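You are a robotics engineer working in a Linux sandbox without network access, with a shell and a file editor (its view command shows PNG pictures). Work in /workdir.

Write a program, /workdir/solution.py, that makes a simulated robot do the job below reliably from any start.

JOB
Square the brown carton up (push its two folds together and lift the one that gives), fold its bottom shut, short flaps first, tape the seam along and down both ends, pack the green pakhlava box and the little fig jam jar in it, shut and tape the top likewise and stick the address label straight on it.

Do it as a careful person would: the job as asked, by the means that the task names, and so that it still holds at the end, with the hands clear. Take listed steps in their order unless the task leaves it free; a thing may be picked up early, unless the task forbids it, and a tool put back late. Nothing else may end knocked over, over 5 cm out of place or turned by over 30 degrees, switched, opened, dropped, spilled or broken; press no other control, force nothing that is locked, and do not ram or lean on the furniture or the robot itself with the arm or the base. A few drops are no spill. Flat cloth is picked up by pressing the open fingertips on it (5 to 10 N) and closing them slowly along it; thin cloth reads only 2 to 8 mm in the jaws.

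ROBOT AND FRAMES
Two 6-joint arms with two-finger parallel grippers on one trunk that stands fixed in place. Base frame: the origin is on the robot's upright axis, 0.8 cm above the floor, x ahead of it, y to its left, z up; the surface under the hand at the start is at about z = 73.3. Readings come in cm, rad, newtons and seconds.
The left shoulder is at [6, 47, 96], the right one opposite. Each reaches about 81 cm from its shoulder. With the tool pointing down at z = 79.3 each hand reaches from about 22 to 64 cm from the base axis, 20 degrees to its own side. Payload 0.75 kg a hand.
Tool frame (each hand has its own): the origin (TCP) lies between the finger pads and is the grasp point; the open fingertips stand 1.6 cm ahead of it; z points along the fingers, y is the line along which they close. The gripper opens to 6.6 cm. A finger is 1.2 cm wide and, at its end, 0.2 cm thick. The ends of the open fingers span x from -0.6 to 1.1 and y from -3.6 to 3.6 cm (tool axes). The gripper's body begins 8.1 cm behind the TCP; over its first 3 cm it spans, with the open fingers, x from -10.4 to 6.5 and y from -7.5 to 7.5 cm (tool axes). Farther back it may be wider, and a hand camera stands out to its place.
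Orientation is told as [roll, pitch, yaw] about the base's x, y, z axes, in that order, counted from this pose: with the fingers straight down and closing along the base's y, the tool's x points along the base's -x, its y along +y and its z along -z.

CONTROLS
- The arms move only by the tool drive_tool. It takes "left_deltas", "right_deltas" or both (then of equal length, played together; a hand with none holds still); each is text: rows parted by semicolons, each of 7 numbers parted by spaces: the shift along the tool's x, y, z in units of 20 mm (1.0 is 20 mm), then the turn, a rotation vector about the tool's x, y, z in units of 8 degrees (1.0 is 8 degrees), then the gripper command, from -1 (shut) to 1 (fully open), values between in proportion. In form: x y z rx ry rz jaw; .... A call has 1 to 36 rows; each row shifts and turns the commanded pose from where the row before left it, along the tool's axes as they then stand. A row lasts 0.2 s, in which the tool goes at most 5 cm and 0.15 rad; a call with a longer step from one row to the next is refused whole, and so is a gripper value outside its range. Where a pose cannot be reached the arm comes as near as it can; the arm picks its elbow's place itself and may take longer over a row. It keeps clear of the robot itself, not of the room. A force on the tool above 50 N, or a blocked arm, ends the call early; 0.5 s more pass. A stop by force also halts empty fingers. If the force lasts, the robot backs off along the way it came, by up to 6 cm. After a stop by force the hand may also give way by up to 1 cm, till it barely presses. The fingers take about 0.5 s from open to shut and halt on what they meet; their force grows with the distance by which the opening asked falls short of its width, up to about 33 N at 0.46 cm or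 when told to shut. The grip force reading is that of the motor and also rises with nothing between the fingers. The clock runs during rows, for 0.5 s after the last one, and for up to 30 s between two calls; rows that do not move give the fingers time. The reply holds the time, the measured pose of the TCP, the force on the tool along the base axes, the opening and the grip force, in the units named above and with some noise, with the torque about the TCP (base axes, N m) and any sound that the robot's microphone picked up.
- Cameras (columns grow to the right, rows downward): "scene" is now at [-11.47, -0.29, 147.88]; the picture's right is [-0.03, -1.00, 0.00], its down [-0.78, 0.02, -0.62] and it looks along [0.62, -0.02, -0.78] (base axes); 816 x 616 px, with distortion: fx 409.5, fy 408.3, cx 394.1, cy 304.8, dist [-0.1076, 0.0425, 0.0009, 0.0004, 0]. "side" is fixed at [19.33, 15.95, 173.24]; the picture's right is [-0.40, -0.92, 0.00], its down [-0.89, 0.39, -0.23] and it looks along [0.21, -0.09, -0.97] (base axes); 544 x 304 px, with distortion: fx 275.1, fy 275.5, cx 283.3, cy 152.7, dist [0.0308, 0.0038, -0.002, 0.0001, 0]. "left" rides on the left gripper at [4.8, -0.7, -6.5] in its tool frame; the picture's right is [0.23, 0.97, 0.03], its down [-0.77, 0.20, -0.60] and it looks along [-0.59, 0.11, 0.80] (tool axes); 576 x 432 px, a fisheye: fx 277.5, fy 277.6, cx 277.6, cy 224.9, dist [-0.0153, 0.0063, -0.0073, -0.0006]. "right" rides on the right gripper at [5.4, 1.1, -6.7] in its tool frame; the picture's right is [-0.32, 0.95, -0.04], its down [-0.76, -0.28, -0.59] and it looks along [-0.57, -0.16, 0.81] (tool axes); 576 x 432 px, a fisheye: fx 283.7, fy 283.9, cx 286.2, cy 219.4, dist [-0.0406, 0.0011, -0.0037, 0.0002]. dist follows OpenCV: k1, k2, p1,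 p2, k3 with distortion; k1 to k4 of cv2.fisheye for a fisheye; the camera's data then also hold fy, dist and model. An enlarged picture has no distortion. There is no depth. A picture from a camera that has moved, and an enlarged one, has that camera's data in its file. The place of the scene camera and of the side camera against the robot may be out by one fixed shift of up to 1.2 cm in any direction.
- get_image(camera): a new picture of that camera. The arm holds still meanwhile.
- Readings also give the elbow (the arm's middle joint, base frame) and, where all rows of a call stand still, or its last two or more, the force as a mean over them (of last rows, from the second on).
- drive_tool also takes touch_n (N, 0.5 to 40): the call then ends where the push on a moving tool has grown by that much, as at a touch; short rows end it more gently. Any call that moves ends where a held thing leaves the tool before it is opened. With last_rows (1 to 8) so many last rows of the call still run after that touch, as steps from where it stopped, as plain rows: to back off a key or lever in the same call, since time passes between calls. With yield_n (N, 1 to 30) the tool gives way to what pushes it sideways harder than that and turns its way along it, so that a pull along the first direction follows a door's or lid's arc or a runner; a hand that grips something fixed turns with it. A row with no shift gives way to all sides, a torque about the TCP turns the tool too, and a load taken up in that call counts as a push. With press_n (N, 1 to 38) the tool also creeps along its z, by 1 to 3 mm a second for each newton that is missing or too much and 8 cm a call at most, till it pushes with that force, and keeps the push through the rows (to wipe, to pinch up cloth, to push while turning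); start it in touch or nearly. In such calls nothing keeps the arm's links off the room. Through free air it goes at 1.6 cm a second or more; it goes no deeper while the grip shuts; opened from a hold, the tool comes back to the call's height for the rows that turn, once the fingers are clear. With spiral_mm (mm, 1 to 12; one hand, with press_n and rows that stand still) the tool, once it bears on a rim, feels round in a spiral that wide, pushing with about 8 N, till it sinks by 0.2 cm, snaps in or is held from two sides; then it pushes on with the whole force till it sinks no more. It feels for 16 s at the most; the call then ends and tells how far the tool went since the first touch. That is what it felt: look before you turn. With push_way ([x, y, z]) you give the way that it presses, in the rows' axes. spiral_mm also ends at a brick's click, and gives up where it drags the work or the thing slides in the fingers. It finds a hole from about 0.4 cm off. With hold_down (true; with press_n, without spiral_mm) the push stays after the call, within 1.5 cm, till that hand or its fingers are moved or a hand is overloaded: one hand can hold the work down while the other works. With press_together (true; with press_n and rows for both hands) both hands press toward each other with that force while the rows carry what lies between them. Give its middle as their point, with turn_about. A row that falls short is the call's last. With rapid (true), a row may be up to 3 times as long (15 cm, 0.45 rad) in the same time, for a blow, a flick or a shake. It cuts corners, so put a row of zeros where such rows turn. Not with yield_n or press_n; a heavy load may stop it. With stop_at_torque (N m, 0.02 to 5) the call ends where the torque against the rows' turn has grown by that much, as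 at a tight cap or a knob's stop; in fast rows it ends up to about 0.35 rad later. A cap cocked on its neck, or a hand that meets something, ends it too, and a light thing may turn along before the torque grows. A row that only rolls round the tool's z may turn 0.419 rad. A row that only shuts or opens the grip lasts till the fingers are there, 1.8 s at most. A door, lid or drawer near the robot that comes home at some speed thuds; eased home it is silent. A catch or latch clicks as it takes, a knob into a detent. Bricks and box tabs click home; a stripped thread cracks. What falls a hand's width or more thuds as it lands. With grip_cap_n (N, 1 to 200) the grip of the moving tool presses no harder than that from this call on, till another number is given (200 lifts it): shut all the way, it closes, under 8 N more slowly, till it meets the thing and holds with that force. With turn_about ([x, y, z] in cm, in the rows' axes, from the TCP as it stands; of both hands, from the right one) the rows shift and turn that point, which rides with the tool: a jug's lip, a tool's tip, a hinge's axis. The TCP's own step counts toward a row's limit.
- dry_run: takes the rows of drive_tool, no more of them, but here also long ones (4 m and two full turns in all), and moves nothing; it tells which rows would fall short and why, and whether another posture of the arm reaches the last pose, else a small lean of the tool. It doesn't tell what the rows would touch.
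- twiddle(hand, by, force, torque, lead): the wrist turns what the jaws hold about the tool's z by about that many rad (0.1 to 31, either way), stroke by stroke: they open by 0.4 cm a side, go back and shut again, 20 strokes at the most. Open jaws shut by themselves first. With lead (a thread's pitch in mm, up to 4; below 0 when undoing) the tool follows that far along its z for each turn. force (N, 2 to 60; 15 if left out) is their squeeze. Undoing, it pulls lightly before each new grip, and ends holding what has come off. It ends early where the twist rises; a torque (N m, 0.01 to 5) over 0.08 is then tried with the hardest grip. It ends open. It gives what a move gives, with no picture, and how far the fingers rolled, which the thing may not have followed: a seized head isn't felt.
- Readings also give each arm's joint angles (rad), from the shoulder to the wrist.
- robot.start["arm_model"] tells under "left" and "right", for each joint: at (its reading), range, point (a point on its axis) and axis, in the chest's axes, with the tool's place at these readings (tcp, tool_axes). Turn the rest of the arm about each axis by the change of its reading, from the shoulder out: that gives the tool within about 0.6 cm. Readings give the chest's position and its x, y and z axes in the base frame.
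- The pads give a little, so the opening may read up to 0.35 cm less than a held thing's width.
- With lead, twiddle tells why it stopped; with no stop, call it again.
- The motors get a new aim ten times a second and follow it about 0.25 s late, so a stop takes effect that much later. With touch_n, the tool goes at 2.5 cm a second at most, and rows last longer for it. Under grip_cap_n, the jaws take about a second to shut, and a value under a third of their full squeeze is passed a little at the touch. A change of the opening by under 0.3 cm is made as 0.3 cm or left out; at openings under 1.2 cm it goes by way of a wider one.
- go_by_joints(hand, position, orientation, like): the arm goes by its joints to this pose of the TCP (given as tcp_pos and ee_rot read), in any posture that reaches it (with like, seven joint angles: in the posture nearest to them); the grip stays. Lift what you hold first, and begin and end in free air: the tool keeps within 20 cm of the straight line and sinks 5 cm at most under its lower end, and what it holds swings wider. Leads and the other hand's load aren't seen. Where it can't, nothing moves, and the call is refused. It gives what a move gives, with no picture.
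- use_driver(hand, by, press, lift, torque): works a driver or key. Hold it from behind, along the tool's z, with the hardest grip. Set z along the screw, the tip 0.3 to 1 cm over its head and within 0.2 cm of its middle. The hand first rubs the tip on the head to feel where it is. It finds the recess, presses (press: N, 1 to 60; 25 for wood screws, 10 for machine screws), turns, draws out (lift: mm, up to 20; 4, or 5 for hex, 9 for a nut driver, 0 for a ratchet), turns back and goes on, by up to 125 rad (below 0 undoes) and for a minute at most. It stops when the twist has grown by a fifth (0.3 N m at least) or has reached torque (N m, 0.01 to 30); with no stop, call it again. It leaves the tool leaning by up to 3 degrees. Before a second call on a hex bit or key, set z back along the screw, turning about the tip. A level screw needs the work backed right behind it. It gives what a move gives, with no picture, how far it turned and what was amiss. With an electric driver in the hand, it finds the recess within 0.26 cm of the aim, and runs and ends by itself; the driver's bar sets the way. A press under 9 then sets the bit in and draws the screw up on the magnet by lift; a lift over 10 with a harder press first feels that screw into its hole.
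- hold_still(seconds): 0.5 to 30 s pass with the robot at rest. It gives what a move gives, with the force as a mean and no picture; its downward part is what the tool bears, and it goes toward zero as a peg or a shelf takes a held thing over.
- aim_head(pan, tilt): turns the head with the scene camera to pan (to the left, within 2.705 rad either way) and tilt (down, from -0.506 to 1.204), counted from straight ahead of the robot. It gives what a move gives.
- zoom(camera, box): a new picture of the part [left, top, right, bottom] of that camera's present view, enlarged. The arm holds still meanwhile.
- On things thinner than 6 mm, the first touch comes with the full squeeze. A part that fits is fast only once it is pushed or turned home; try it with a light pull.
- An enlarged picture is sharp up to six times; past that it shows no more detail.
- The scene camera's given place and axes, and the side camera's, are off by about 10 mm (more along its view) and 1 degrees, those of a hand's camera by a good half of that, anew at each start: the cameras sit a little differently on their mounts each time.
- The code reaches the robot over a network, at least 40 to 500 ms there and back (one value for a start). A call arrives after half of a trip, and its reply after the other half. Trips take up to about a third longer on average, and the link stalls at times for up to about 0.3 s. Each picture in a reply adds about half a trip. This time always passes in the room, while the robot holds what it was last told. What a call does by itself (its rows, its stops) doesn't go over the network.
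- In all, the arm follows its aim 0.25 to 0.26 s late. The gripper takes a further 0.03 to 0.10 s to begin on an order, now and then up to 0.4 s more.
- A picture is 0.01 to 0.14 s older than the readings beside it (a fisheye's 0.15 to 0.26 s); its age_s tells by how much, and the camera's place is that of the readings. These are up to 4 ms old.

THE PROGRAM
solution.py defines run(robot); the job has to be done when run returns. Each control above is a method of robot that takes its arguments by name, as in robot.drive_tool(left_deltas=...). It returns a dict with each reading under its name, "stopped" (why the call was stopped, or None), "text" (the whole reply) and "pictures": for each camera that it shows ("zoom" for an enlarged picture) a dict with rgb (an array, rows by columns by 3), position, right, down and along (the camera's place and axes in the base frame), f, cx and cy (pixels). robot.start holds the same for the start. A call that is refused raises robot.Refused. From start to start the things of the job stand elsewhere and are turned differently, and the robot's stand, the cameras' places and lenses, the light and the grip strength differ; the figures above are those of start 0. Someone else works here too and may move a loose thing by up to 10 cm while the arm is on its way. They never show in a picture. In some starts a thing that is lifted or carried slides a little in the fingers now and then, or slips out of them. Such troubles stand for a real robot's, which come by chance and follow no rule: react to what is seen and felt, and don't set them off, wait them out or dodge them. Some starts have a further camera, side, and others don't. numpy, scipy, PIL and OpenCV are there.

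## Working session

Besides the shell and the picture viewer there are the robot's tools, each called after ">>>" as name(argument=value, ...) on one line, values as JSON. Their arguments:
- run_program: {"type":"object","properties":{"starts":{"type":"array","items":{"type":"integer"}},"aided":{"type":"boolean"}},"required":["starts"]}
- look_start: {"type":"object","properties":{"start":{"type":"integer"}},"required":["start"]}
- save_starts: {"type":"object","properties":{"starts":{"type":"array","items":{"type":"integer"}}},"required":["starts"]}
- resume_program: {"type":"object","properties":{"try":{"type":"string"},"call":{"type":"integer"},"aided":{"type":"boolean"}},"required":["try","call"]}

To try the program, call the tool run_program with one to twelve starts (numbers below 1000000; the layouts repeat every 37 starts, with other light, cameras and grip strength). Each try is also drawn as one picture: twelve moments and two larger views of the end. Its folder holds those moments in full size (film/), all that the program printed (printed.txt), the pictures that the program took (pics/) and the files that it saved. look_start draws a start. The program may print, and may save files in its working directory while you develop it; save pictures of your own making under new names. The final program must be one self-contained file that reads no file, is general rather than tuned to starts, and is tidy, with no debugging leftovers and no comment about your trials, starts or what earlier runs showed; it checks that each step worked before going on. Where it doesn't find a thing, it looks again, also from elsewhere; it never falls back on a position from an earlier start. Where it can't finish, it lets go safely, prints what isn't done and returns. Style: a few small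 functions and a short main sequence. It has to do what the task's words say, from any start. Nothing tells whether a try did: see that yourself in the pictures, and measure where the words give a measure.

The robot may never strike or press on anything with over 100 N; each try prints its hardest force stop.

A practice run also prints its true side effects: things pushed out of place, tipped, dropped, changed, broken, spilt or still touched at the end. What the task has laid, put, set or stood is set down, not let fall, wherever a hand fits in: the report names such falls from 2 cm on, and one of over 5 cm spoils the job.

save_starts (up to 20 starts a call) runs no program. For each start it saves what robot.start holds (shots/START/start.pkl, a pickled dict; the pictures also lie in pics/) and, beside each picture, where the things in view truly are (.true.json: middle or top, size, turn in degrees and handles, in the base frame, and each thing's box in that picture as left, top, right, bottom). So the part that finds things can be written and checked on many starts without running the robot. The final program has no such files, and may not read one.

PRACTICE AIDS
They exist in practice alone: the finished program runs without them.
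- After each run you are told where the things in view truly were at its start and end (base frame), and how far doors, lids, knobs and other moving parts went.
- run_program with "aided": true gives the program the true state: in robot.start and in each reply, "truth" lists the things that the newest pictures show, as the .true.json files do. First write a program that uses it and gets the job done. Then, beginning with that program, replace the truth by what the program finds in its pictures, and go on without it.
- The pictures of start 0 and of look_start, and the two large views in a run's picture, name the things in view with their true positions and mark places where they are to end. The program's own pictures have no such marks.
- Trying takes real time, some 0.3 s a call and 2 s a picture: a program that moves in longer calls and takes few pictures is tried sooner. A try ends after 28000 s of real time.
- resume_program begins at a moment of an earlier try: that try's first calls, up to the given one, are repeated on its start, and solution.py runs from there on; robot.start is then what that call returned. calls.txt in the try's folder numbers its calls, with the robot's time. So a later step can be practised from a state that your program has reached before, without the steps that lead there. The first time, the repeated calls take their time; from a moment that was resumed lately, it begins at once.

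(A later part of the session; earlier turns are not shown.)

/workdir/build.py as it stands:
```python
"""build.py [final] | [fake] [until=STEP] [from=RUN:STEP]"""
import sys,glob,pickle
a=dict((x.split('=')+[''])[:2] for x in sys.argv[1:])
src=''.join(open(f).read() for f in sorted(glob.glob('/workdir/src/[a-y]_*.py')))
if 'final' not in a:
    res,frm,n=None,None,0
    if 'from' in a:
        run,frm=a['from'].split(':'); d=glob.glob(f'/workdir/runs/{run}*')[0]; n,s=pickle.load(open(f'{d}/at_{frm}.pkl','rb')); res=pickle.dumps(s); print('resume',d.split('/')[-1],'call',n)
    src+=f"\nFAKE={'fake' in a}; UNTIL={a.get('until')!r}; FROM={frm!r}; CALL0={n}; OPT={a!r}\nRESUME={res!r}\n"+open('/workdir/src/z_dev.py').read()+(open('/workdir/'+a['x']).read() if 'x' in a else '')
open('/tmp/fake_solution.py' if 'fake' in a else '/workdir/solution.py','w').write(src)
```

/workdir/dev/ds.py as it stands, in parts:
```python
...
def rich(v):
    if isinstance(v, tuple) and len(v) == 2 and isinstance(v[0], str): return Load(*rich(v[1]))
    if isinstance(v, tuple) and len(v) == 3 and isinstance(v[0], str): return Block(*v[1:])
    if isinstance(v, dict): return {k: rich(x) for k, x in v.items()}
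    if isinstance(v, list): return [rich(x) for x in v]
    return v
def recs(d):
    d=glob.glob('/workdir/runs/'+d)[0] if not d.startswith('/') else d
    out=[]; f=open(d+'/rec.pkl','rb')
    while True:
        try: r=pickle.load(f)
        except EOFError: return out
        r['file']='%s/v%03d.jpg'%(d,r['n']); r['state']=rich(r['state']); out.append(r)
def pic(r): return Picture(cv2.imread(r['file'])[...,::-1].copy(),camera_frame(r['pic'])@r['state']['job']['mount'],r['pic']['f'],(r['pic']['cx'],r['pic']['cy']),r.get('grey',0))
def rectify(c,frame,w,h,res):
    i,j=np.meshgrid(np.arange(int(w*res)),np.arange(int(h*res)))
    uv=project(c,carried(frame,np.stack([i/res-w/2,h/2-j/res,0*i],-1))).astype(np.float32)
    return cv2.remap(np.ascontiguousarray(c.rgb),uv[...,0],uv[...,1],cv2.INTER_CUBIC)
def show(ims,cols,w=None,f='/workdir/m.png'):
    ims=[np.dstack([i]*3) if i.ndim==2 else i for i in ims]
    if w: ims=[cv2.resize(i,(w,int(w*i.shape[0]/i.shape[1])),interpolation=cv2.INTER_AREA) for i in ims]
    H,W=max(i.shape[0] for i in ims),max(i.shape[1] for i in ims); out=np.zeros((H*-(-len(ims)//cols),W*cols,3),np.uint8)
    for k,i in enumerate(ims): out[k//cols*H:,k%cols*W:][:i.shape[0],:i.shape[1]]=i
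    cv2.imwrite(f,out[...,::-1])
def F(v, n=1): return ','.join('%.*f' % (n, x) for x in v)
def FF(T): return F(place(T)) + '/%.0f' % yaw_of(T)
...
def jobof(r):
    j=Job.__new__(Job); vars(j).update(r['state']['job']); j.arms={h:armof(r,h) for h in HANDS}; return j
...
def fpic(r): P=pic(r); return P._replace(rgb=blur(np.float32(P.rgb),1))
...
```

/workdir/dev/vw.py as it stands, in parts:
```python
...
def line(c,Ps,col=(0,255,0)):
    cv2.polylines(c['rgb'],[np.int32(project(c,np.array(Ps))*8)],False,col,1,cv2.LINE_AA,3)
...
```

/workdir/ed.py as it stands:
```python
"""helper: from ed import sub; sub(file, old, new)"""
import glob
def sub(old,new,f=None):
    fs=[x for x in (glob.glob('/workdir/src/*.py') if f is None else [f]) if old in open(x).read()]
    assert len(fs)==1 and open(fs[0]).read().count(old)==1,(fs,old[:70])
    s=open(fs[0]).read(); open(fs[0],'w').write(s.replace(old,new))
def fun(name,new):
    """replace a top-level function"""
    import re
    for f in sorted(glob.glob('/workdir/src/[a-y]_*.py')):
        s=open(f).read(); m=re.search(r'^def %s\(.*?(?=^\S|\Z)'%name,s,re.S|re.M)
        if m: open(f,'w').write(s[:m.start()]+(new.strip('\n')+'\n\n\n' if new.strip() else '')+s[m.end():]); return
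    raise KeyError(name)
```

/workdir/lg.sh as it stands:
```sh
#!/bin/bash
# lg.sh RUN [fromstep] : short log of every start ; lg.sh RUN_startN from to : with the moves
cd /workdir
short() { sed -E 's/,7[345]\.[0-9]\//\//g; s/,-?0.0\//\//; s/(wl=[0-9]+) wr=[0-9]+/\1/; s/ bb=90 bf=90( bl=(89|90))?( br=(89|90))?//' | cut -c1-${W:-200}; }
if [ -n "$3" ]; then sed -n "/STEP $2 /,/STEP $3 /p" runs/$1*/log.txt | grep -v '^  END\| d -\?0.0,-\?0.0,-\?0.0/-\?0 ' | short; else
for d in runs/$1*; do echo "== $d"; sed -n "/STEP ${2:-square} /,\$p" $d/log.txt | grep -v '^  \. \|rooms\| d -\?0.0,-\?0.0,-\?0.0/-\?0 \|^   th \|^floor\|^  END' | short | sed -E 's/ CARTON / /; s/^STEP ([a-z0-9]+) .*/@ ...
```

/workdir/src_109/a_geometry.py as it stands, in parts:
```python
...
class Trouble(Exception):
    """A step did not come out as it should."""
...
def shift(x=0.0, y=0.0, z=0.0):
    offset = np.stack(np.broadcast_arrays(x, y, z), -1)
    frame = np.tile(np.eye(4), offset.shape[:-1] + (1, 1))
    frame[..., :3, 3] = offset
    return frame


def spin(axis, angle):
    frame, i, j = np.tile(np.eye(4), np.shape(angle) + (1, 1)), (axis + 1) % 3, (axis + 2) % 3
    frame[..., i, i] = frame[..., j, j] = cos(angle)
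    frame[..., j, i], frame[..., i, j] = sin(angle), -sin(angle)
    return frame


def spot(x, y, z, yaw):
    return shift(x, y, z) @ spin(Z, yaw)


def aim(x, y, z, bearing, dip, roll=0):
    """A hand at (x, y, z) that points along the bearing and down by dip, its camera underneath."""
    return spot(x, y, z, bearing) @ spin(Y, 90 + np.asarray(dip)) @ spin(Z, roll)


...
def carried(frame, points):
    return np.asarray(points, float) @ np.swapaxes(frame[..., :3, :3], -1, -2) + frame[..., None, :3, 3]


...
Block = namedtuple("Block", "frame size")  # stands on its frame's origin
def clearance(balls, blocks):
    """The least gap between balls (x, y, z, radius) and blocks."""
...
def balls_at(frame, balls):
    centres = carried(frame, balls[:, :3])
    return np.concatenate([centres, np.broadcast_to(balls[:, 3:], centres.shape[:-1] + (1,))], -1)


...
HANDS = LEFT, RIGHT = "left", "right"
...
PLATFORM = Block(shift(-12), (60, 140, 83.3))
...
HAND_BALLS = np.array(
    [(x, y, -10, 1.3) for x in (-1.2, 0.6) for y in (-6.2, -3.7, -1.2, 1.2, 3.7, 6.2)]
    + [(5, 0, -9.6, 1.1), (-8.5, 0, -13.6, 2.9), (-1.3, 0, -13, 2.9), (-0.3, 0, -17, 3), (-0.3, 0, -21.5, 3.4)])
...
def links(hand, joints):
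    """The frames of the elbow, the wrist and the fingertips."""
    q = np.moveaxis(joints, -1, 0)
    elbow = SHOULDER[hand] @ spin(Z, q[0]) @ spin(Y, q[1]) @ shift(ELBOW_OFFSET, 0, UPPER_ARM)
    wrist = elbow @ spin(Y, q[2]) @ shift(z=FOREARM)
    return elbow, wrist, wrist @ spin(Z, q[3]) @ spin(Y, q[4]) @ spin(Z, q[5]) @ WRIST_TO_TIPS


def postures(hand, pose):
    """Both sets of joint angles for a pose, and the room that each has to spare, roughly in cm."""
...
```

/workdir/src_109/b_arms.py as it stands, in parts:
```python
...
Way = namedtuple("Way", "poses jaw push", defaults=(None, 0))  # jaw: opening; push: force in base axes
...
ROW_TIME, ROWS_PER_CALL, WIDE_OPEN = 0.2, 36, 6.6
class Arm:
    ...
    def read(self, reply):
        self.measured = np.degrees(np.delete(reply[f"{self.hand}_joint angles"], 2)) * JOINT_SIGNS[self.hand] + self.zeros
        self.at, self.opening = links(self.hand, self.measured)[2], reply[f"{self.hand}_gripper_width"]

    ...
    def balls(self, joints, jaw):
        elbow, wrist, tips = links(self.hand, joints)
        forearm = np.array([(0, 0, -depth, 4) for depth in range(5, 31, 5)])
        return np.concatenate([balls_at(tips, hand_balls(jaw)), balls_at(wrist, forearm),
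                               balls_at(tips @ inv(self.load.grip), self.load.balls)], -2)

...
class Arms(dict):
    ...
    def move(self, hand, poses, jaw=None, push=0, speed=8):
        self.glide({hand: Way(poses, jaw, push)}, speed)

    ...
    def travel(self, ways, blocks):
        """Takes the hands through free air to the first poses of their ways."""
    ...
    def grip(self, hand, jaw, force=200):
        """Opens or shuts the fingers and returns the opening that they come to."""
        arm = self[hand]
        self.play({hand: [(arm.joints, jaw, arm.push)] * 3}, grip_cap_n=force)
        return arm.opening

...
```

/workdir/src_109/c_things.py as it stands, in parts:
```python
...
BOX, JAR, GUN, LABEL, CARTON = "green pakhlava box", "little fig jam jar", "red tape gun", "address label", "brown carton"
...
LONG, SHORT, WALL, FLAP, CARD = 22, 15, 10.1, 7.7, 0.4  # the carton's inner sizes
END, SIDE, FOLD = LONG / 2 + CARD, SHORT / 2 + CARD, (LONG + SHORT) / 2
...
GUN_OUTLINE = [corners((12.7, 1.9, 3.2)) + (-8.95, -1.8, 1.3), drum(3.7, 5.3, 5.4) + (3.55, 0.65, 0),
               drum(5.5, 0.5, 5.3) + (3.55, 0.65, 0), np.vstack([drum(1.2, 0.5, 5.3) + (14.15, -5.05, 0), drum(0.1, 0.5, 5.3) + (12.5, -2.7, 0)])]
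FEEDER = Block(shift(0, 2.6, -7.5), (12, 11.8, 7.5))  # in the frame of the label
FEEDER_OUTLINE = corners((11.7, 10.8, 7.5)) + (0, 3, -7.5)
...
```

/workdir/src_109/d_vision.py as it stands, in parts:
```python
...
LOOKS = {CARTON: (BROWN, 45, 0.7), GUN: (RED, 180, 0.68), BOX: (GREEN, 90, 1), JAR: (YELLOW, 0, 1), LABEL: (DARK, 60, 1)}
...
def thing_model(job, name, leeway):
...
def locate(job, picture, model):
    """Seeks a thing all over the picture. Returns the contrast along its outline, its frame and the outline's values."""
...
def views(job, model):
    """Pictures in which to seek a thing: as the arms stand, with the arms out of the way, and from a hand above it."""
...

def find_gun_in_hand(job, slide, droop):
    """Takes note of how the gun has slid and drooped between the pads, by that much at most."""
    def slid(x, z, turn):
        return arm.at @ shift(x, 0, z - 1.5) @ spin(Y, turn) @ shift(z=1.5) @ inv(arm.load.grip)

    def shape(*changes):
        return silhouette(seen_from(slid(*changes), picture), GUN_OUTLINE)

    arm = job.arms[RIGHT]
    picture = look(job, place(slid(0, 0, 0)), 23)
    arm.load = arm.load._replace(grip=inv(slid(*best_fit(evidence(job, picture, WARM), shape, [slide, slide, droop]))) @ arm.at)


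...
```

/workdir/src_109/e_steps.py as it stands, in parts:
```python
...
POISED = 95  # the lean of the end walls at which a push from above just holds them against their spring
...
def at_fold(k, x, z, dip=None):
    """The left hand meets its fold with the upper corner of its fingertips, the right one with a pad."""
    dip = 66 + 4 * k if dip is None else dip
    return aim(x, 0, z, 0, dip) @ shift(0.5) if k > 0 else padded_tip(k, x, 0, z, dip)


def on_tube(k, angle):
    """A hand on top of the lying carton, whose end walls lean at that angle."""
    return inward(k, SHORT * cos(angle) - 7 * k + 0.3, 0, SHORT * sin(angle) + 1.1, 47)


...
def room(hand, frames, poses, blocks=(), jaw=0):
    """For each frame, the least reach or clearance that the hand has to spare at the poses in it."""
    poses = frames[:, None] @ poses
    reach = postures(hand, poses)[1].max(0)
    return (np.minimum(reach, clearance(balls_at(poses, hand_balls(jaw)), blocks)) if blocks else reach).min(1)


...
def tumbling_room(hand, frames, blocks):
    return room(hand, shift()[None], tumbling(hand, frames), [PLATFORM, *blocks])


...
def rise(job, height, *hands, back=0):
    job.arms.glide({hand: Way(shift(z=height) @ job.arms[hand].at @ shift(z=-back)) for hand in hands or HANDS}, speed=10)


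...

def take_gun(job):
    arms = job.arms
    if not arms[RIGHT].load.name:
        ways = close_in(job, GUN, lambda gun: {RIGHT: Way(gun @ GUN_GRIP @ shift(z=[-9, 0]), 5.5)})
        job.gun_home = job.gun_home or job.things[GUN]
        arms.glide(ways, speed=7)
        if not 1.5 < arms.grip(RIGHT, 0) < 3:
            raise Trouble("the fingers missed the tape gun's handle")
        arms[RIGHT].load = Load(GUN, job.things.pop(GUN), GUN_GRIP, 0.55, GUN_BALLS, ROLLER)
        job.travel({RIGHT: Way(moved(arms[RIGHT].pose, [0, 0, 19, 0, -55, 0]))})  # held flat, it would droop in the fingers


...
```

View /workdir/runs/109_start21/film.png

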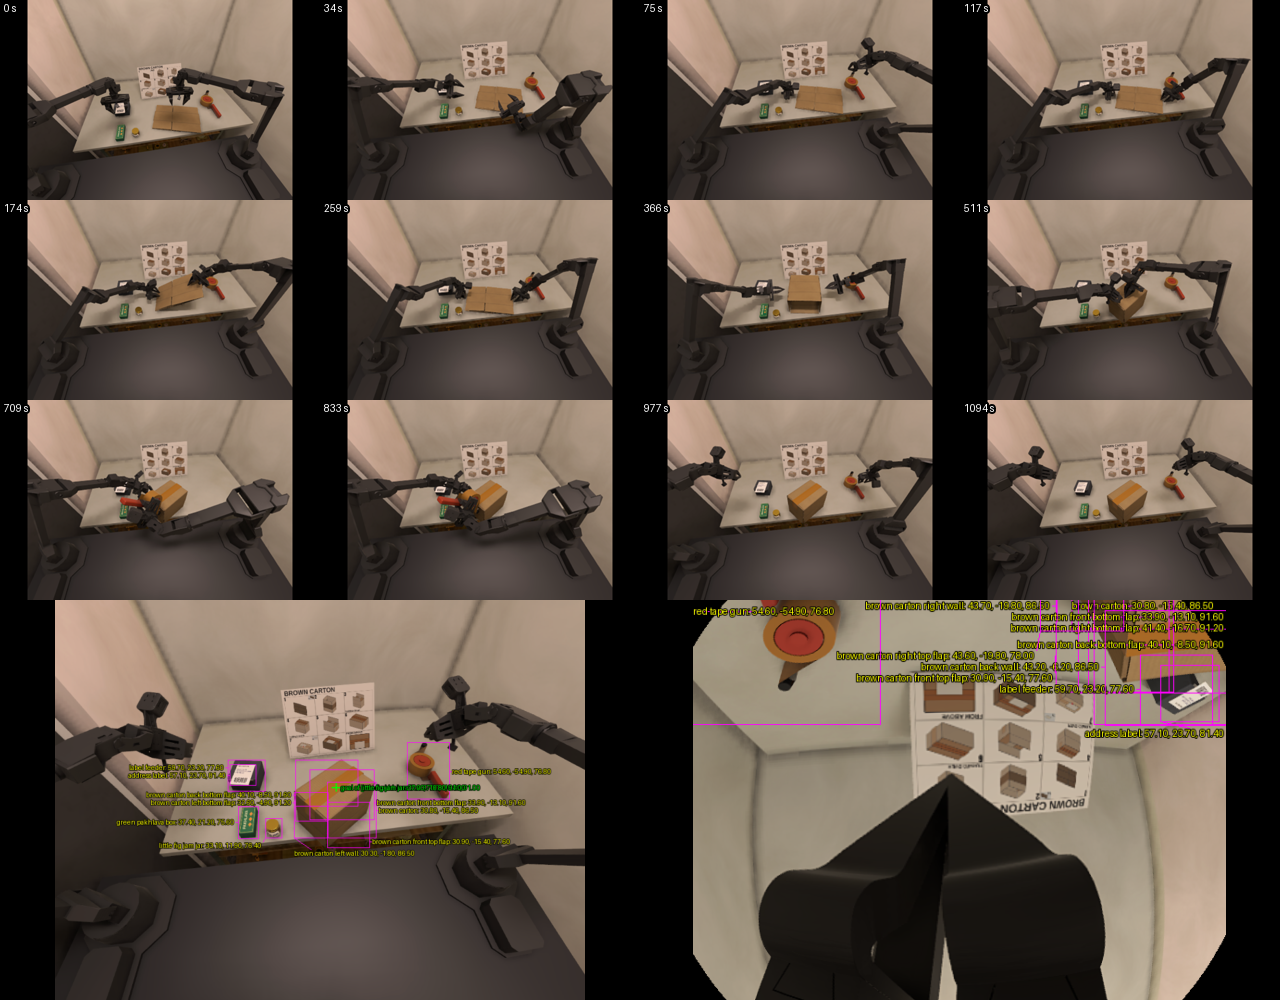

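```bash
cd /workdir && python3 build.py; grep -c "" solution.py
```

```text
1670
```

>>> run_program(starts=[21,23], aided=true)

```text
start 21: the program ran to its end; ended at 1150 s after 464 calls; force stops 1, the hardest at 50 N; side effects: none; picture: runs/110_start21/film.png
truly, at the start (base frame, cm): brown carton middle [47.4, -15.6, 74.0], turned -106.0 degrees; green pakhlava box middle [37.4, 21.2, 75.6], turned -1.0 degrees; brown carton inside top [43.1, -14.4, 81.7], turned -106.0 degrees; little fig jam jar middle [35.3, 10.2, 76.4], turned -99.0 degrees; address label middle [56.9, 21.5, 81.4], turned -91.0 degrees; brown carton back bottom flap middle [34.7, -27.6, 75.0], turned to 0.0 degrees (shut 90.0, open 0.0); brown carton front bottom flap middle [38.8, -13.1, 74.0], turned to 0.0 degrees (shut 90.0, open 0.0); brown carton left bottom flap middle [40.2, -9.9, 74.7], turned to 0.0 degrees (shut 90.0, open 0.0); brown carton back wall middle [43.3, -30.0, 75.0], turned to 178.0 degrees (shut 90.0, open 0.0); brown carton left wall middle [48.4, -12.2, 74.7], turned to 2.0 degrees (shut 90.0, open 0.0); label feeder middle [59.5, 21.4, 77.6], turned -91.0 degrees; brown carton back top flap middle [51.8, -32.4, 75.0], turned to 0.0 degrees (shut 90.0, open 0.0); brown carton front top flap middle [55.9, -18.0, 74.0], turned to 0.0 degrees (shut 90.0, open 0.0); brown carton left top flap middle [56.5, -14.5, 74.7], turned to 0.0 degrees (shut 90.0, open 0.0)
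truly, at the end (base frame, cm): brown carton middle [39.6, 0.7, 79.1], turned -52.0 degrees; green pakhlava box middle [31.5, -0.5, 76.4], turned -52.0 degrees; brown carton inside top [33.5, -4.0, 74.6], turned -52.0 degrees; little fig jam jar middle [38.3, -9.4, 77.2], turned -33.0 degrees; address label middle [56.9, 22.0, 81.4], turned -93.0 degrees; brown carton right top flap middle [40.4, -12.8, 87.6], turned to 0.5 degrees (shut 90.0, open 0.0); brown carton front top flap middle [40.4, 1.3, 87.8], turned to -16.2 degrees (shut 90.0, open 0.0); brown carton left top flap middle [26.6, 4.8, 87.6], turned to -0.1 degrees (shut 90.0, open 0.0); label feeder middle [59.5, 21.8, 77.6], turned -93.0 degrees; red tape gun middle [54.7, -53.0, 76.8], turned -3.0 degrees; brown carton back top flap middle [26.5, -9.5, 87.8], turned to -18.0 degrees (shut 90.0, open 0.0); brown carton right wall middle [40.4, -12.9, 79.1], turned to 90.0 degrees (shut 90.0, open 0.0); brown carton left wall middle [26.6, 4.8, 79.1], turned to 90.0 degrees (shut 90.0, open 0.0); brown carton back wall middle [27.4, -8.7, 79.1], turned to 90.0 degrees (shut 90.0, open 0.0); brown carton right bottom flap middle [38.0, -9.8, 74.4], turned to 89.9 degrees (shut 90.0, open 0.0)
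truly, parts that move: brown carton back bottom flap turns from 90 (shut) to 0 (open) degrees: 0 at the start, 0 to 90.3 on the way, 90.2 at the end; brown carton front bottom flap turns from 90 (shut) to 0 (open) degrees: 0 at the start, 0 to 90.3 on the way, 90.2 at the end; brown carton left bottom flap turns from 90 (shut) to 0 (open) degrees: 0 at the start, -1 to 115.3 on the way, 89.9 at the end; brown carton back wall turns from 90 (shut) to 0 (open) degrees: 178 at the start, 45 to 178 on the way, 90 at the end; brown carton left wall turns from 90 (shut) to 0 (open) degrees: 2 at the start, 2 to 135 on the way, 90 at the end; brown carton back top flap turns from 90 (shut) to 0 (open) degrees: 0 at the start, -36.4 to 2.7 on the way, -18 at the end; brown carton front top flap turns from 90 (shut) to 0 (open) degrees: 0 at the start, -38.2 to 4.2 on the way, -16.2 at the end; brown carton left top flap turns from 90 (shut) to 0 (open) degrees: 0 at the start, -0.2 to 0 on the way, -0.1 at the end

start 23: the program ran to its end; ended at 586 s after 252 calls; force stops 0; side effects: none; picture: runs/110_start23/film.png
truly, at the start (base frame, cm): brown carton middle [38.2, -12.2, 74.4], turned -86.0 degrees; green pakhlava box middle [39.5, 27.7, 76.0], turned 5.0 degrees; brown carton inside top [33.8, -12.5, 82.1], turned -86.0 degrees; little fig jam jar middle [42.4, 11.6, 76.7], turned -65.0 degrees; address label middle [59.6, 16.9, 81.8], turned -68.0 degrees; brown carton left bottom flap middle [29.5, -9.3, 75.1], turned to 0.0 degrees (shut 90.0, open 0.0); brown carton left wall middle [38.0, -8.7, 75.1], turned to 2.0 degrees (shut 90.0, open 0.0); brown carton front bottom flap middle [29.4, -12.8, 74.4], turned to 0.0 degrees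 (shut 90.0, open 0.0); brown carton left top flap middle [46.4, -8.0, 75.1], turned to 0.0 degrees (shut 90.0, open 0.0); brown carton front top flap middle [47.1, -11.5, 74.4], turned to 0.0 degrees (shut 90.0, open 0.0); brown carton back bottom flap middle [30.5, -27.8, 75.4], turned to 0.0 degrees (shut 90.0, open 0.0); brown carton back wall middle [39.3, -27.1, 75.4], turned to 178.0 degrees (shut 90.0, open 0.0); brown carton back top flap middle [48.2, -26.4, 75.4], turned to 0.0 degrees (shut 90.0, open 0.0); label feeder middle [62.0, 17.9, 78.0], turned -68.0 degrees; red tape gun middle [44.1, -49.0, 77.2], turned 21.0 degrees
truly, at the end (base frame, cm): brown carton middle [34.7, -18.1, 86.9], turned -55.0 degrees; green pakhlava box middle [39.5, 27.7, 76.0], turned 5.0 degrees; brown carton inside top [41.1, -13.7, 91.4], turned -55.0 degrees; little fig jam jar middle [42.4, 11.6, 76.7], turned -65.0 degrees; address label middle [59.6, 16.9, 81.8], turned -68.0 degrees; brown carton right bottom flap middle [45.2, -19.8, 91.6], turned to 90.0 degrees (shut 90.0, open 0.0); brown carton right wall middle [47.4, -22.9, 86.9], turned to 90.0 degrees (shut 90.0, open 0.0); brown carton front bottom flap middle [37.9, -15.9, 92.0], turned to 90.3 degrees (shut 90.0, open 0.0); brown carton back bottom flap middle [44.2, -11.5, 92.0], turned to 90.3 degrees (shut 90.0, open 0.0); brown carton right top flap middle [47.4, -22.9, 78.4], turned to 0.0 degrees (shut 90.0, open 0.0); brown carton left bottom flap middle [36.9, -7.6, 91.6], turned to 90.0 degrees (shut 90.0, open 0.0); brown carton back wall middle [47.4, -9.3, 86.9], turned to 90.0 degrees (shut 90.0, open 0.0); red tape gun middle [43.9, -61.7, 78.8], turned 39.0 degrees; brown carton front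 top flap middle [34.8, -18.1, 78.0], turned to 0.5 degrees (shut 90.0, open 0.0); label feeder middle [62.0, 17.9, 78.0], turned -68.0 degrees; brown carton left wall middle [34.7, -4.5, 86.9], turned to 90.0 degrees (shut 90.0, open 0.0)
truly, parts that move: brown carton left bottom flap turns from 90 (shut) to 0 (open) degrees: 0 at the start, 0 to 115.6 on the way, 90 at the end; brown carton left wall turns from 90 (shut) to 0 (open) degrees: 2 at the start, 2 to 135 on the way, 90 at the end; brown carton front bottom flap turns from 90 (shut) to 0 (open) degrees: 0 at the start, -0.9 to 90.3 on the way, 90.3 at the end; brown carton left top flap turns from 90 (shut) to 0 (open) degrees: 0 at the start, 0 to 0 on the way, -0 at the end; brown carton front top flap turns from 90 (shut) to 0 (open) degrees: 0 at the start, -0.4 to 2.1 on the way, 0.5 at the end; brown carton back bottom flap turns from 90 (shut) to 0 (open) degrees: 0 at the start, -0.5 to 90.3 on the way, 90.3 at the end; brown carton back wall turns from 90 (shut) to 0 (open) degrees: 178 at the start, 45 to 178 on the way, 90 at the end; brown carton back top flap turns from 90 (shut) to 0 (open) degrees: 0 at the start, -1.1 to 0.8 on the way, -0.7 at the end
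```

```bash
cd /workdir; for d in runs/110_*; do echo "== $(basename $d)"; grep "  work\|rooms choose" $d/log.txt; awk '/^STEP/{s=$2} /^  \. /{n=$2" "$3} /^RETRY/{print s" @"n": "$0}' $d/log.txt | cut -c1-190; grep 'gun: grip' $d/log.txt | awk '{print $5}' | tr '\n' ' '; tail -1 $d/log.txt | cut -c1-60; grep FAILED $d/log.txt | cut -c1-200; done
```

```text
== 110_start21
  rooms choose_spots 3748 2.4,1.4,8.2,2.6,4.3,7.9,10.2,4.9,3.6,0.3,-0.2,1.7,4.7,28.1,0.5,4.3,3.1
  work 38.5,-10.0,74.1/-50 pack 33.4,-3.9,74.1/-50 edge 29.0,-5.0,74.0/1 table 74.13 11.3,5.2,3.4 4.6,4.6,5.0
square @64 open_to:1084: RETRY the work is out of the left hand's reach
square @80 bend_past_square:1121: RETRY stopped in row 9 (left hand): the force on the tool passed its limit at 50 N (the readings are from after the stop); the commanded pose is now the mea
btape @207 travel:395: RETRY the tape does not run down both ends
btape @247 travel:395: RETRY the tape does not run down both ends
btape @286 travel:395: RETRY the tape tore on the way
back @407 slide_to:1365: RETRY a pose was out of reach
back @419 slide_to:1365: RETRY a pose was out of reach
back @431 slide_to:1365: RETRY a pose was out of reach
back @443 slide_to:1365: RETRY a pose was out of reach
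back @455 slide_to:1365: RETRY a pose was out of reach
39 38 40 39 39 38 39 38   . 463 settle:419 r e=-0.1,0.1,-0.4 r1 F=-1,-1,0 w0.0
FAILED back Trouble(OutOfReach('a pose was out of reach')) [('attempt', 1483)]
== 110_start23
  rooms choose_spots 2782 7.7,4.3,3.8,4.6,4.6,8.2,6.4,7.0,4.1,0.6,3.1,2.6,5.3,14.7,2.4,3.0,3.0
  work 40.0,-14.0,74.4/-56 pack 33.3,-4.1,74.4/-56 edge 25.9,-5.0,74.0/-4 table 74.38 11.2,5.1,3.3 4.3,4.3,5.0
btape @181 set_down:1269: RETRY stopped in row 1 (right hand): the held thing left the tool; the commanded pose is now the measured one
btape @191 travel:395: RETRY the red tape gun is not to be seen
btape @198 travel:395: RETRY the red tape gun is not to be seen
btape @205 travel:395: RETRY the red tape gun is not to be seen
btape @212 travel:395: RETRY the red tape gun is not to be seen
btape @215 rise:987: RETRY stopped in row 1 (right hand): the held thing left the tool; the commanded pose is now the measured one
btape @222 travel:395: RETRY the red tape gun is not to be seen
btape @230 travel:395: RETRY the red tape gun is not to be seen
btape @238 travel:395: RETRY the red tape gun is not to be seen
btape @246 travel:395: RETRY the red tape gun is not to be seen
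75 74   . 251 travel:395 r e=-0.0,0.3,-0.0 r0 F=6,0,3 w6.6
FAILED btape Trouble(Trouble(Trouble('stopped in row 1 (right hand): the held thing left the tool; the commanded pose is now the measured one'))) [('attempt', 1483)]
```

```bash
cd /workdir && W=170 ./lg.sh 110_start23 btape t2 | grep -v roller | sed -n '/^  \. 17[89] /,/^  \. 193/p' | cut -c1-150; grep "SEE gun" runs/110_start23/log.txt | head -7 | cut -c1-120; cat > /tmp/t.py <<'E'
exec(open('/workdir/dev/ds.py').read())
R=recs('110_start23'); S=[r for r in R if r['kind']==GUN and 181<r['n']<193]
for r in S[:1]: print(r['n'], r['truth'].get(GUN))
show([pic(r).rgb for r in S][:3],3,480)
E
python3 /tmp/t.py
```

```text
  . 178 lay_tape:1328 l e=-0.1,-0.1,-0.1 r0 F=10,-9,-1 w5.0
  . 179 travel:395 r e=-0.2,0.1,0.2 r0 F=-2,0,-2 w2.2
  . 180 travel:395 r e=-0.0,0.1,0.0 r0 F=0,0,1 w2.2
  . 181 set_down:1269 r e=0.0,0.0,0.0 r0 F=1,1,0 w0.0 stopped in row 1 (right hand): the held thing left the tool; the commanded pose is now the measu
RETRY stopped in row 1 (right hand): the held thing left the tool; the commanded pose is now the measured one
  . 182 rise:987 l e=0.2,-0.1,1.0 r1 F=1,-2,-5 w5.0
  . 183 rise:987 r e=0.2,-0.3,0.7 r1 F=1,0,-5 w0.0
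  184 SEE gun s q0.31 43.9,-62.5/17 d -1.6,-4.3/-7 v 100,100 err -0.0,-0.8/-22.5 
  . 185 travel:395 l e=-0.1,-0.2,0.6 r1 F=7,-4,2 w5.0 r e=0.3,0.0,0.1 r1 F=6,0,3 w0.0
  . 186 settle:417 l e=-0.1,-0.0,-0.2 r0 F=0,1,2 w5.0
  . 187 settle:419 l e=-0.1,0.0,-0.1 r0 F=6,-4,2 w5.0
  . 188 settle:417 r e=0.0,0.1,-0.3 r1 F=2,2,2 w0.0
  . 189 settle:419 r e=-0.1,0.1,-0.2 r0 F=5,2,-0 w0.0
  190 SEE gun s q0.36 42.9,-62.0/21 d -2.2,-3.4/-2 v 100,100 err -1.0,-0.3/-17.5 
  . 191 travel:395 r e=0.2,-0.1,0.1 r0 F=-5,3,-2 w6.6
  192 SEE gun r q0.46 43.1,-60.7/33 d -1.5,-2.4/9 v 100,100 err -0.8,1.0/-6.2 
RETRY the red tape gun is not to be seen
  . 193 rise:987 l e=0.1,-0.0,0.0 r0 F=1,1,-4 w5.0
  41 SEE gun s q1.29 43.8,-49.1,74.0/22 d -1.2,-4.1,0.0/22 v 100,100 err -0.3,-0.1/1.0 
  53 SEE gun s q1.26 43.5,-48.8,74.4/21 d -0.2,0.4,0.4/-1 v 100,100 err -0.6,0.2/0.4 
  55 SEE gun s q1.26 43.5,-48.8,74.4/22 d 0.0,0.0,0.0/0 v 100,100 err -0.6,0.2/0.6 
  57 SEE gun s q1.25 43.5,-48.8,74.4/22 d -0.0,-0.0,0.0/0 v 100,100 err -0.6,0.2/0.7 
  65 SEE gun s q1.24 43.5,-57.9,74.4/24 d -0.0,-0.2,0.0/3 v 100,100 err -0.7,0.3/1.0 
  152 SEE gun s q1.23 43.6,-57.9,74.4/24 d 0.0,0.0,0.0/-0 v 100,100 err -0.6,0.3/0.9 
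  155 SEE gun s q1.24 43.6,-57.9,74.4/24 d 0.0,0.0,0.0/0 v 100,100 err -0.6,0.3/1.0 
184 {'name': 'red tape gun', 'centre': [43.9, -61.7, 78.8], 'size': [30.7, 12.5, 5.8], 'yaw': 39.0, 'tilt': 90, 'foot_top_z': [70.9, 86.8], 'handles': [[36.8, -67.5, 76.1]]}
```

View /workdir/m.png

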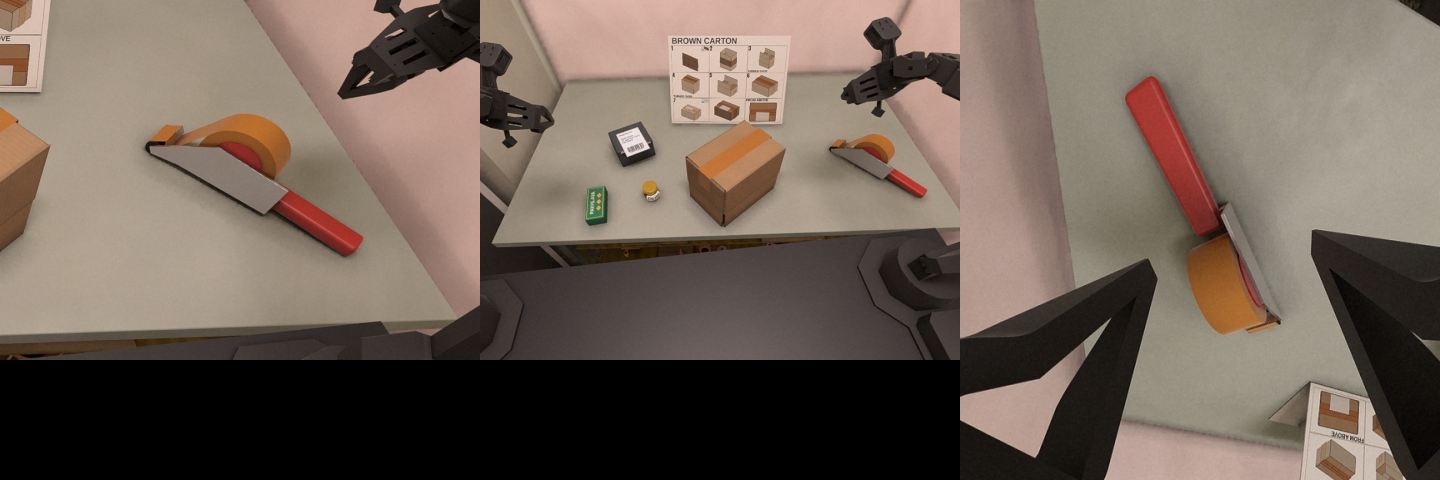

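```bash
cd /workdir
cat > /tmp/t.py <<'E'
exec(open('/workdir/dev/ds.py').read())
R=recs('110_start23'); r=[r for r in R if r['n']==184][0]; job=jobof(r); p=pic(r)
G=spot(43.9,-61.7,job.table,39)@shift(y=2.9)@shift(z=4.4)@spin(Y,-6.5)@spin(X,90)
im=rectify(p,G,36,16,25)
for x in range(-15,16,5): cv2.line(im,((x+18)*25,0),((x+18)*25,400),(0,0,255),1)
for y in range(-6,7,2): cv2.line(im,(0,(8-y)*25),(900,(8-y)*25),(0,0,255),1+(y==0))
show([im],1)
E
python3 /tmp/t.py
```

```text
(no output)
```

View /workdir/m.png

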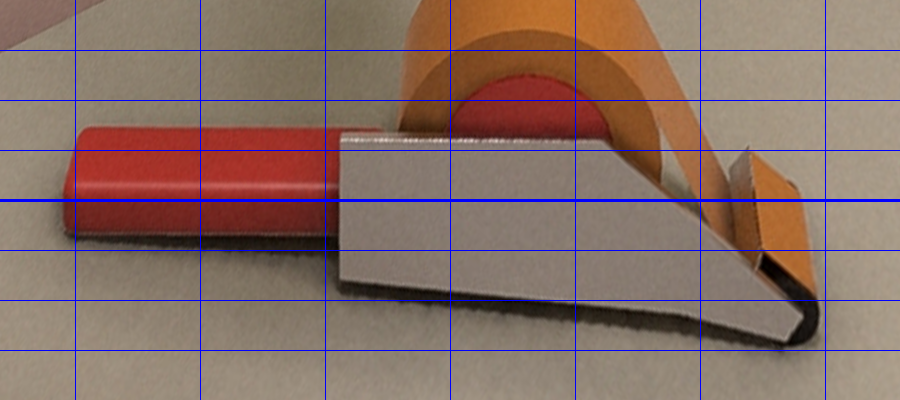

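```bash
cd /workdir && cat > /tmp/e.py <<'E'
from ed import *
sub("""FEEDER = Block(""", """GUN_PLATE = [(-4, -3.6, 0), (-4, 2.1, 0), (6.6, 2, 0), (14.6, -5.1, 0), (13.9, -6.1, 0)]
GUN_ON_EDGE = shift(z=4.4) @ spin(Y, -6.5) @ spin(X, 90)  # from the line on the table over which its plate then stands
FEEDER = Block(""")
sub("""def find_gun_in_hand(""", '''def find_gun_on_edge(job):
    """The frame on the table under the tape gun if it stands on its edge, else None."""
    handle, hub, plate = (carried(GUN_ON_EDGE, part) for part in (GUN_OUTLINE[0], GUN_OUTLINE[1] - (0, 0, 5), GUN_PLATE))
    lying = thing_model(job, GUN, 0)
    for picture in views(job, lying):
        flat = locate(job, picture, lying)[0]
        upright, frame, _ = locate(job, picture, lying._replace(outline=lambda *_: ([handle, hub], [plate])))
        if max(flat, upright) > LOOKS[GUN][2]:
            return frame if upright > flat else None
    raise Trouble(f"the {GUN} is not to be seen")


def find_gun_in_hand(''')
sub("""def take_gun(job):
    arms = job.arms
    if not arms[RIGHT].load.name:
""", '''def right_gun(job):
    """Tips the tape gun back onto its plate if a mishap has left it on its edge."""
    arms, gun, edge = job.arms, job.things[GUN], find_gun_on_edge(job)
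    if edge is not None:
        poses = edge @ spin(X, [0, 0, -24, -48]) @ aim(-7.5, -2.9, 0.8, 0, 75, 180) @ shift(z=[-9, 0, 0, 0])
        job.things[GUN] = gun._replace(frame=edge @ GUN_ON_EDGE)
        job.travel({RIGHT: Way(poses, WIDE_OPEN)})
        arms.move(RIGHT, poses[:2], speed=7)
        arms.grip(RIGHT, 0)
        arms.move(RIGHT, poses[2:], speed=4)
        arms.grip(RIGHT, 5.5)
        job.things[GUN] = gun._replace(frame=edge @ shift(y=4.4))
        rise(job, 0, RIGHT, back=10)


def take_gun(job):
    arms = job.arms
    if not arms[RIGHT].load.name:
        if job.failures:
            right_gun(job)
''')
sub("        elbow, wrist, tips = links(self.hand, joints)\n", "        _, wrist, tips = links(self.hand, joints)\n")
E
PYTHONPATH=. python3 /tmp/e.py; cat > /tmp/t.py <<'E'
exec(open('/workdir/dev/ds.py').read())
handle, hub, plate = (carried(GUN_ON_EDGE, part) for part in (GUN_OUTLINE[0], GUN_OUTLINE[1] - (0, 0, 5), GUN_PLATE))
def both(r):
    job=jobof(r); p=fpic(r)._replace(frame=r['frame'],grey=r['grey']); m=thing_model(job,GUN,0)
    return r['result'][0], locate(job,p,m._replace(outline=lambda *_: ([handle, hub], [plate])))
for r in [r for r in recs('110_start23') if r['kind']==GUN and 181<r['n']<193]:
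    a,(q,f,_)=both(r); print(r['n'],'%.2f %.2f'%(a,q),FF(f),'true',FF(spot(43.9,-61.7,74.4,39)@shift(y=2.9)))
out=[]
for d in sorted(glob.glob('/workdir/runs/108_*')):
    for r in [r for r in recs(d) if r['kind']==GUN and r['step']=='btape'][-1:]:
        a,(q,f,_)=both(r); out.append('%.2f/%.2f'%(a,q))
print(*out)
for x,y,yaw in [(42,-59,39),(55,-55,0),(50,-44,-40),(53,-48,71),(60,-45,17),(66,-40,0),(39,-54,62),(45,-53,-20)]:
    P=spot(x,y,74,yaw) @ spin(X, [0, 0, -24, -48]) @ aim(-7.5, -2.9, 0.8, 0, 75, 180) @ shift(z=[-9, 0, 0, 0])
    print(x,y,yaw,F(postures(RIGHT,P)[1].max(0)),'low',F(clearance(balls_at(P,HAND_BALLS),[Block(shift(),(300,300,74)),PLATFORM])))
E
python3 /tmp/t.py
```

```text
184 0.31 1.40 41.9,-60.0,74.4/38 true 42.1,-59.4,74.4/39
190 0.36 1.20 41.9,-60.0,74.4/38 true 42.1,-59.4,74.4/39
192 0.46 1.34 42.1,-59.6,74.4/37 true 42.1,-59.4,74.4/39
1.28/0.76 1.14/0.78 0.95/0.59 1.22/0.83 1.04/0.30 1.18/0.74 1.00/0.54 1.25/0.84
42 -59 39 20.1,17.8,10.8,4.0 low 12.2,8.7,5.2,1.9
55 -55 0 5.1,6.5,17.3,13.4 low 16.1,8.8,6.6,3.0
50 -44 -40 17.0,17.2,14.2,6.5 low 14.7,8.8,6.6,3.0
53 -48 71 10.6,10.1,15.6,15.2 low 17.5,8.8,6.6,3.0
60 -45 17 8.7,9.5,15.0,12.1 low 17.5,8.8,6.6,3.0
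66 -40 0 -3.7,-3.6,9.2,4.4 low 17.5,8.8,6.6,3.0
39 -54 62 20.8,17.9,10.7,3.6 low 13.8,8.8,6.6,3.0
45 -53 -20 1.6,7.6,12.8,14.6 low 9.6,5.4,6.6,3.0Traceback (most recent call last):
  File "/tmp/e.py", line 5, in <module>
    sub("""def find_gun_in_hand(""", '''def find_gun_on_edge(job):
    ~~~^^^^^^^^^^^^^^^^^^^^^^^^^^^^^^^^^^^^^^^^^^^^^^^^^^^^^^^^^^^
        """The frame on the table under the tape gun if it stands on its edge, else None."""
        ^^^^^^^^^^^^^^^^^^^^^^^^^^^^^^^^^^^^^^^^^^^^^^^^^^^^^^^^^^^^^^^^^^^^^^^^^^^^^^^^^^^^
    ...<9 lines>...
    
    
    def find_gun_in_hand(''')
    ^^^^^^^^^^^^^^^^^^^^^^^^^
  File "/workdir/ed.py", line 5, in sub
    assert len(fs)==1 and open(fs[0]).read().count(old)==1,(fs,old[:70])
           ^^^^^^^^^^^^^^^^^^^^^^^^^^^^^^^^^^^^^^^^^^^^^^^
AssertionError: (['/workdir/src/d_vision.py', '/workdir/src/z_dev.py'], 'def find_gun_in_hand(')
```

```bash
cd /workdir && W=170 ./lg.sh 110_start21 square t1 | grep -v "settle\|travel" | sed -E 's/ \(the readings.*//' | cut -c1-140 | head -48
```

```text
STEP square 53 t=80
  rooms best_drift 10 -6.2,3.2,4.5,-11.0
  . 58 open_carton:1094 l e=-0.3,0.2,-0.3 r1 F=2,-1,15 w0.0 r e=-0.1,-0.2,-0.2 r0 F=2,-0,3 w3.5
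  . 59 open_carton:1096 r e=0.0,-0.2,-0.0 r0 F=-6,-1,4 w3.5
  . 60 open_to:1084 l e=-0.4,-0.1,-0.1 r1 F=-6,12,9 w0.0 r e=-0.2,0.2,-0.1 r1 F=-2,-5,-4 w3.6
    chord 36.79
  . 61 open_to:1084 l e=-0.3,-0.2,-0.1 r1 F=1,16,11 w0.0 r e=-0.3,0.4,0.1 r1 F=1,-13,-7 w3.7
    chord 36.68
  . 62 open_to:1084 l e=-0.3,-0.2,-0.1 r1 F=1,16,10 w0.0 r e=-0.3,0.4,0.1 r1 F=-3,-13,-7 w3.7
    chord 36.64
  . 63 open_to:1084 l e=-0.3,-0.2,-0.1 r1 F=7,8,8 w0.0 r e=-0.3,0.4,0.2 r1 F=-4,-13,-2 w3.6
    chord 35.84
  . 64 open_to:1084 l e=-0.3,-0.2,-0.2 r1 F=-6,9,4 w0.0 r e=-0.1,-0.2,0.1 r1 F=1,-3,-5 w3.5
    chord 32.41
RETRY the work is out of the left hand's reach
  . 65 rise:987 l e=0.7,0.5,-0.5 r1 F=11,-10,-5 w0.0
  . 66 rise:987 r e=0.1,-0.1,0.1 r0 F=1,1,-6 w3.5 heard: thud
  67 SEE carton s q1.00 47.0,-21.7/-103 d -1.4,1.5/3 v 8 err 1.1,-0.4/0.6 wl=14
  68 SEE carton s q1.02 46.9,-21.6/-103 d -0.0,-0.1/0 v 8 err 1.0,-0.4/0.8 wl=14
  rooms best_drift 2 -0.9,4.4,6.5,-8.7
  . 71 open_carton:1094 l e=-0.2,0.1,-0.2 r1 F=3,0,14 w0.0 r e=-0.3,-0.2,-0.3 r1 F=-2,-1,7 w3.5
  . 72 open_carton:1096 r e=0.0,-0.3,0.1 r0 F=-6,-1,4 w3.5
  . 73 open_to:1084 l e=-0.2,-0.2,-0.2 r0 F=9,-2,8 w0.0 r e=-0.3,0.7,0.1 r1 F=-3,-3,-4 w3.5
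    chord 36.27
  . 74 open_to:1084 l e=-0.2,-0.4,-0.1 r1 F=11,7,10 w0.0 r e=-0.2,0.8,0.2 r1 F=-5,-12,2 w3.7
    chord 36.04
  . 75 open_to:1084 l e=-0.2,-0.4,-0.1 r1 F=10,5,7 w0.0 r e=-0.2,1.0,0.5 r2 F=-1,-9,-4 w3.7
    chord 35.77
  . 76 open_to:1084 l e=-0.2,-0.5,-0.1 r1 F=5,10,8 w0.0 r e=-0.5,1.4,0.3 r2 F=-1,-6,-3 w3.7
    chord 34.61
  . 77 open_to:1084 l e=-0.5,-0.5,-0.2 r1 F=4,-1,2 w0.0 r e=-0.0,-0.2,0.0 r1 F=2,-3,-4 w3.5
    chord 31.99
  . 78 open_to:1084 l e=2.7,3.5,-2.0 r3 F=5,8,-5 w3.0 r e=0.4,-2.9,-1.8 r4 F=-8,-13,7 w4.0
    chord 30.81
  . 79 open_to:1084 l e=2.8,3.7,-2.0 r3 F=-7,15,-2 w3.0 r e=0.4,-3.0,-1.9 r4 F=-6,-12,8 w4.2
    chord 29.91
  . 80 bend_past_square:1121 l e=0.0,0.0,0.0 r0 F=0,2,4 w3.0 stopped in row 9 (left hand): the force on the tool passed its limit at 50 N
RETRY stopped in row 9 (left hand): the force on the tool passed its limit at 50 N
  . 81 grip:424 r e=0.1,0.0,0.1 r0 F=0,-1,-5 w5.7
  . 82 rise:987 l e=0.1,-0.5,1.3 r4 F=10,-6,-3 w3.0 heard: thud
  . 83 rise:987 r e=0.0,0.4,0.6 r1 F=2,0,-3 w5.7
  84 SEE carton s q1.45 48.4,-11.3/-102 d -0.3,-0.8/0 v 16 err 0.1,0.1/1.5 wl=19
  91 SEE carton s q1.42 48.4,-11.4/-103 d 0.1,0.0/-0 v 16 err 0.1,0.1/1.4 wl=19
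  rooms best_drift 3 -3.3,6.1,6.2,-3.3
  . 92 open_carton:1105 l e=-0.2,0.2,-0.2 r1 F=6,-2,14 w0.0
  . 94 open_carton:1109 r e=0.0,-0.5,0.1 r0 F=-8,-6,3 w3.5
  . 95 open_to:1084 l e=0.1,-0.0,0.1 r0 F=-10,10,4 w0.0 r e=0.0,-0.0,-0.1 r0 F=-2,-3,-3 w3.5
    chord 32.16
```

```bash
cd /workdir && python3 - <<'E'
s=open('/tmp/e.py').read()
i=s.index('sub("""FEEDER = Block('); j=s.index('sub("""def find_gun_in_hand(')
s=s[:i]+s[j:]
s=s.replace('sub("""def find_gun_in_hand(""",','sub("""def find_gun_in_hand(job, slide""",').replace("def find_gun_in_hand(''')","def find_gun_in_hand(job, slide''')")
open('/tmp/e.py','w').write(s)
E
grep -c "GUN_ON_EDGE" src/c_things.py; grep -c "def find_gun_on_edge" src/d_vision.py || PYTHONPATH=. python3 /tmp/e.py; grep -c "right_gun" src/e_steps.py; cat > /tmp/t.py <<'E'
exec(open('/workdir/dev/ds.py').read())
n,s=pickle.load(open('/workdir/runs/110_start21/at_square.pkl','rb')); job=jobof(dict(state=rich(s)))
print(FF(job.flat))
drifts, blocks = np.arange(0, 13,2), job.blocks(*job.things)
tubes = job.flat @ shift(drifts - SHORT / 2)
for hand in HANDS: print(hand, F(tumbling_room(hand, tubes, blocks)), '|', F(tumbling_room(hand, tubes, [])))
for P in [*at_fold(1, -END, [1, 3.5], np.array([70, 36])), on_tube(1, POISED)]:
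    print(F(room(LEFT,tubes,[P],blocks)),'|',F(room(LEFT,tubes,[P])), F(postures(LEFT,tubes[0]@P)[0][0],0))
E
python3 /tmp/t.py; W=170 ./lg.sh 110_start21 back tshort | sed -E 's/ \(the readings.*//' | head -8; grep -m1 "out of reach" runs/110_start21/log.txt | cut -c1-500
```

```text
1
0
2
45.2,-22.7,74.1/-106
left -1.3,-2.0,-2.8,-3.7,-4.8,-6.3,-8.3 | -1.3,-2.0,-2.8,-3.7,-4.8,-6.3,-8.3
right 5.3,4.3,3.7,3.6,3.5,3.2,2.7 | 7.5,7.0,6.4,5.9,5.3,4.8,4.9
-8.7,-8.7,-8.7,-8.7,-9.4,-10.5,-11.6 | -8.7,-8.7,-8.7,-8.7,-9.4,-10.5,-11.6 -44,79,11,-18,80,64
-11.1,-11.1,-11.1,-11.1,-11.0,-11.0,-10.9 | -11.1,-11.1,-11.1,-11.1,-11.0,-11.0,-10.9 -35,84,11,-54,72,83
-4.6,-5.5,-6.4,-7.3,-8.3,-9.3,-10.4 | -4.6,-5.5,-6.4,-7.3,-8.3,-9.3,-10.4 -41,70,11,-39,81,66
STEP back 401 t=1049
  . 403 travel:395 r e=-0.1,0.4,-0.1 r0 F=6,2,1 w0.0
  . 405 travel:395 l e=0.1,0.2,-0.2 r0 F=-2,5,1 w6.6
  406 SEE carton s q1.24 33.5,-4.0/-51 d 0.1,0.0/0 v 90 err -0.0,0.1/0.8 tb=-18 tf=-16 wl=90
  . 407 slide_to:1365 l e=0.0,0.0,0.0 r0 F=-2,6,4 w6.6 left hand out of reach, approached as far as the arm can: row 8 (row 8: the arm would meet the robot's body; short 
RETRY a pose was out of reach
  . 408 rise:987 l e=0.3,-0.3,-0.6 r1 F=1,-4,-3 w6.6
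  . 409 rise:987 r e=0.0,-0.1,0.1 r0 F=1,1,-4 w0.0
  . 407 slide_to:1365 l e=0.0,0.0,0.0 r0 F=-2,6,4 w6.6 left hand out of reach, approached as far as the arm can: row 8 (row 8: the arm would meet the robot's body; short by 0.6 cm and 0.0 rad)
```

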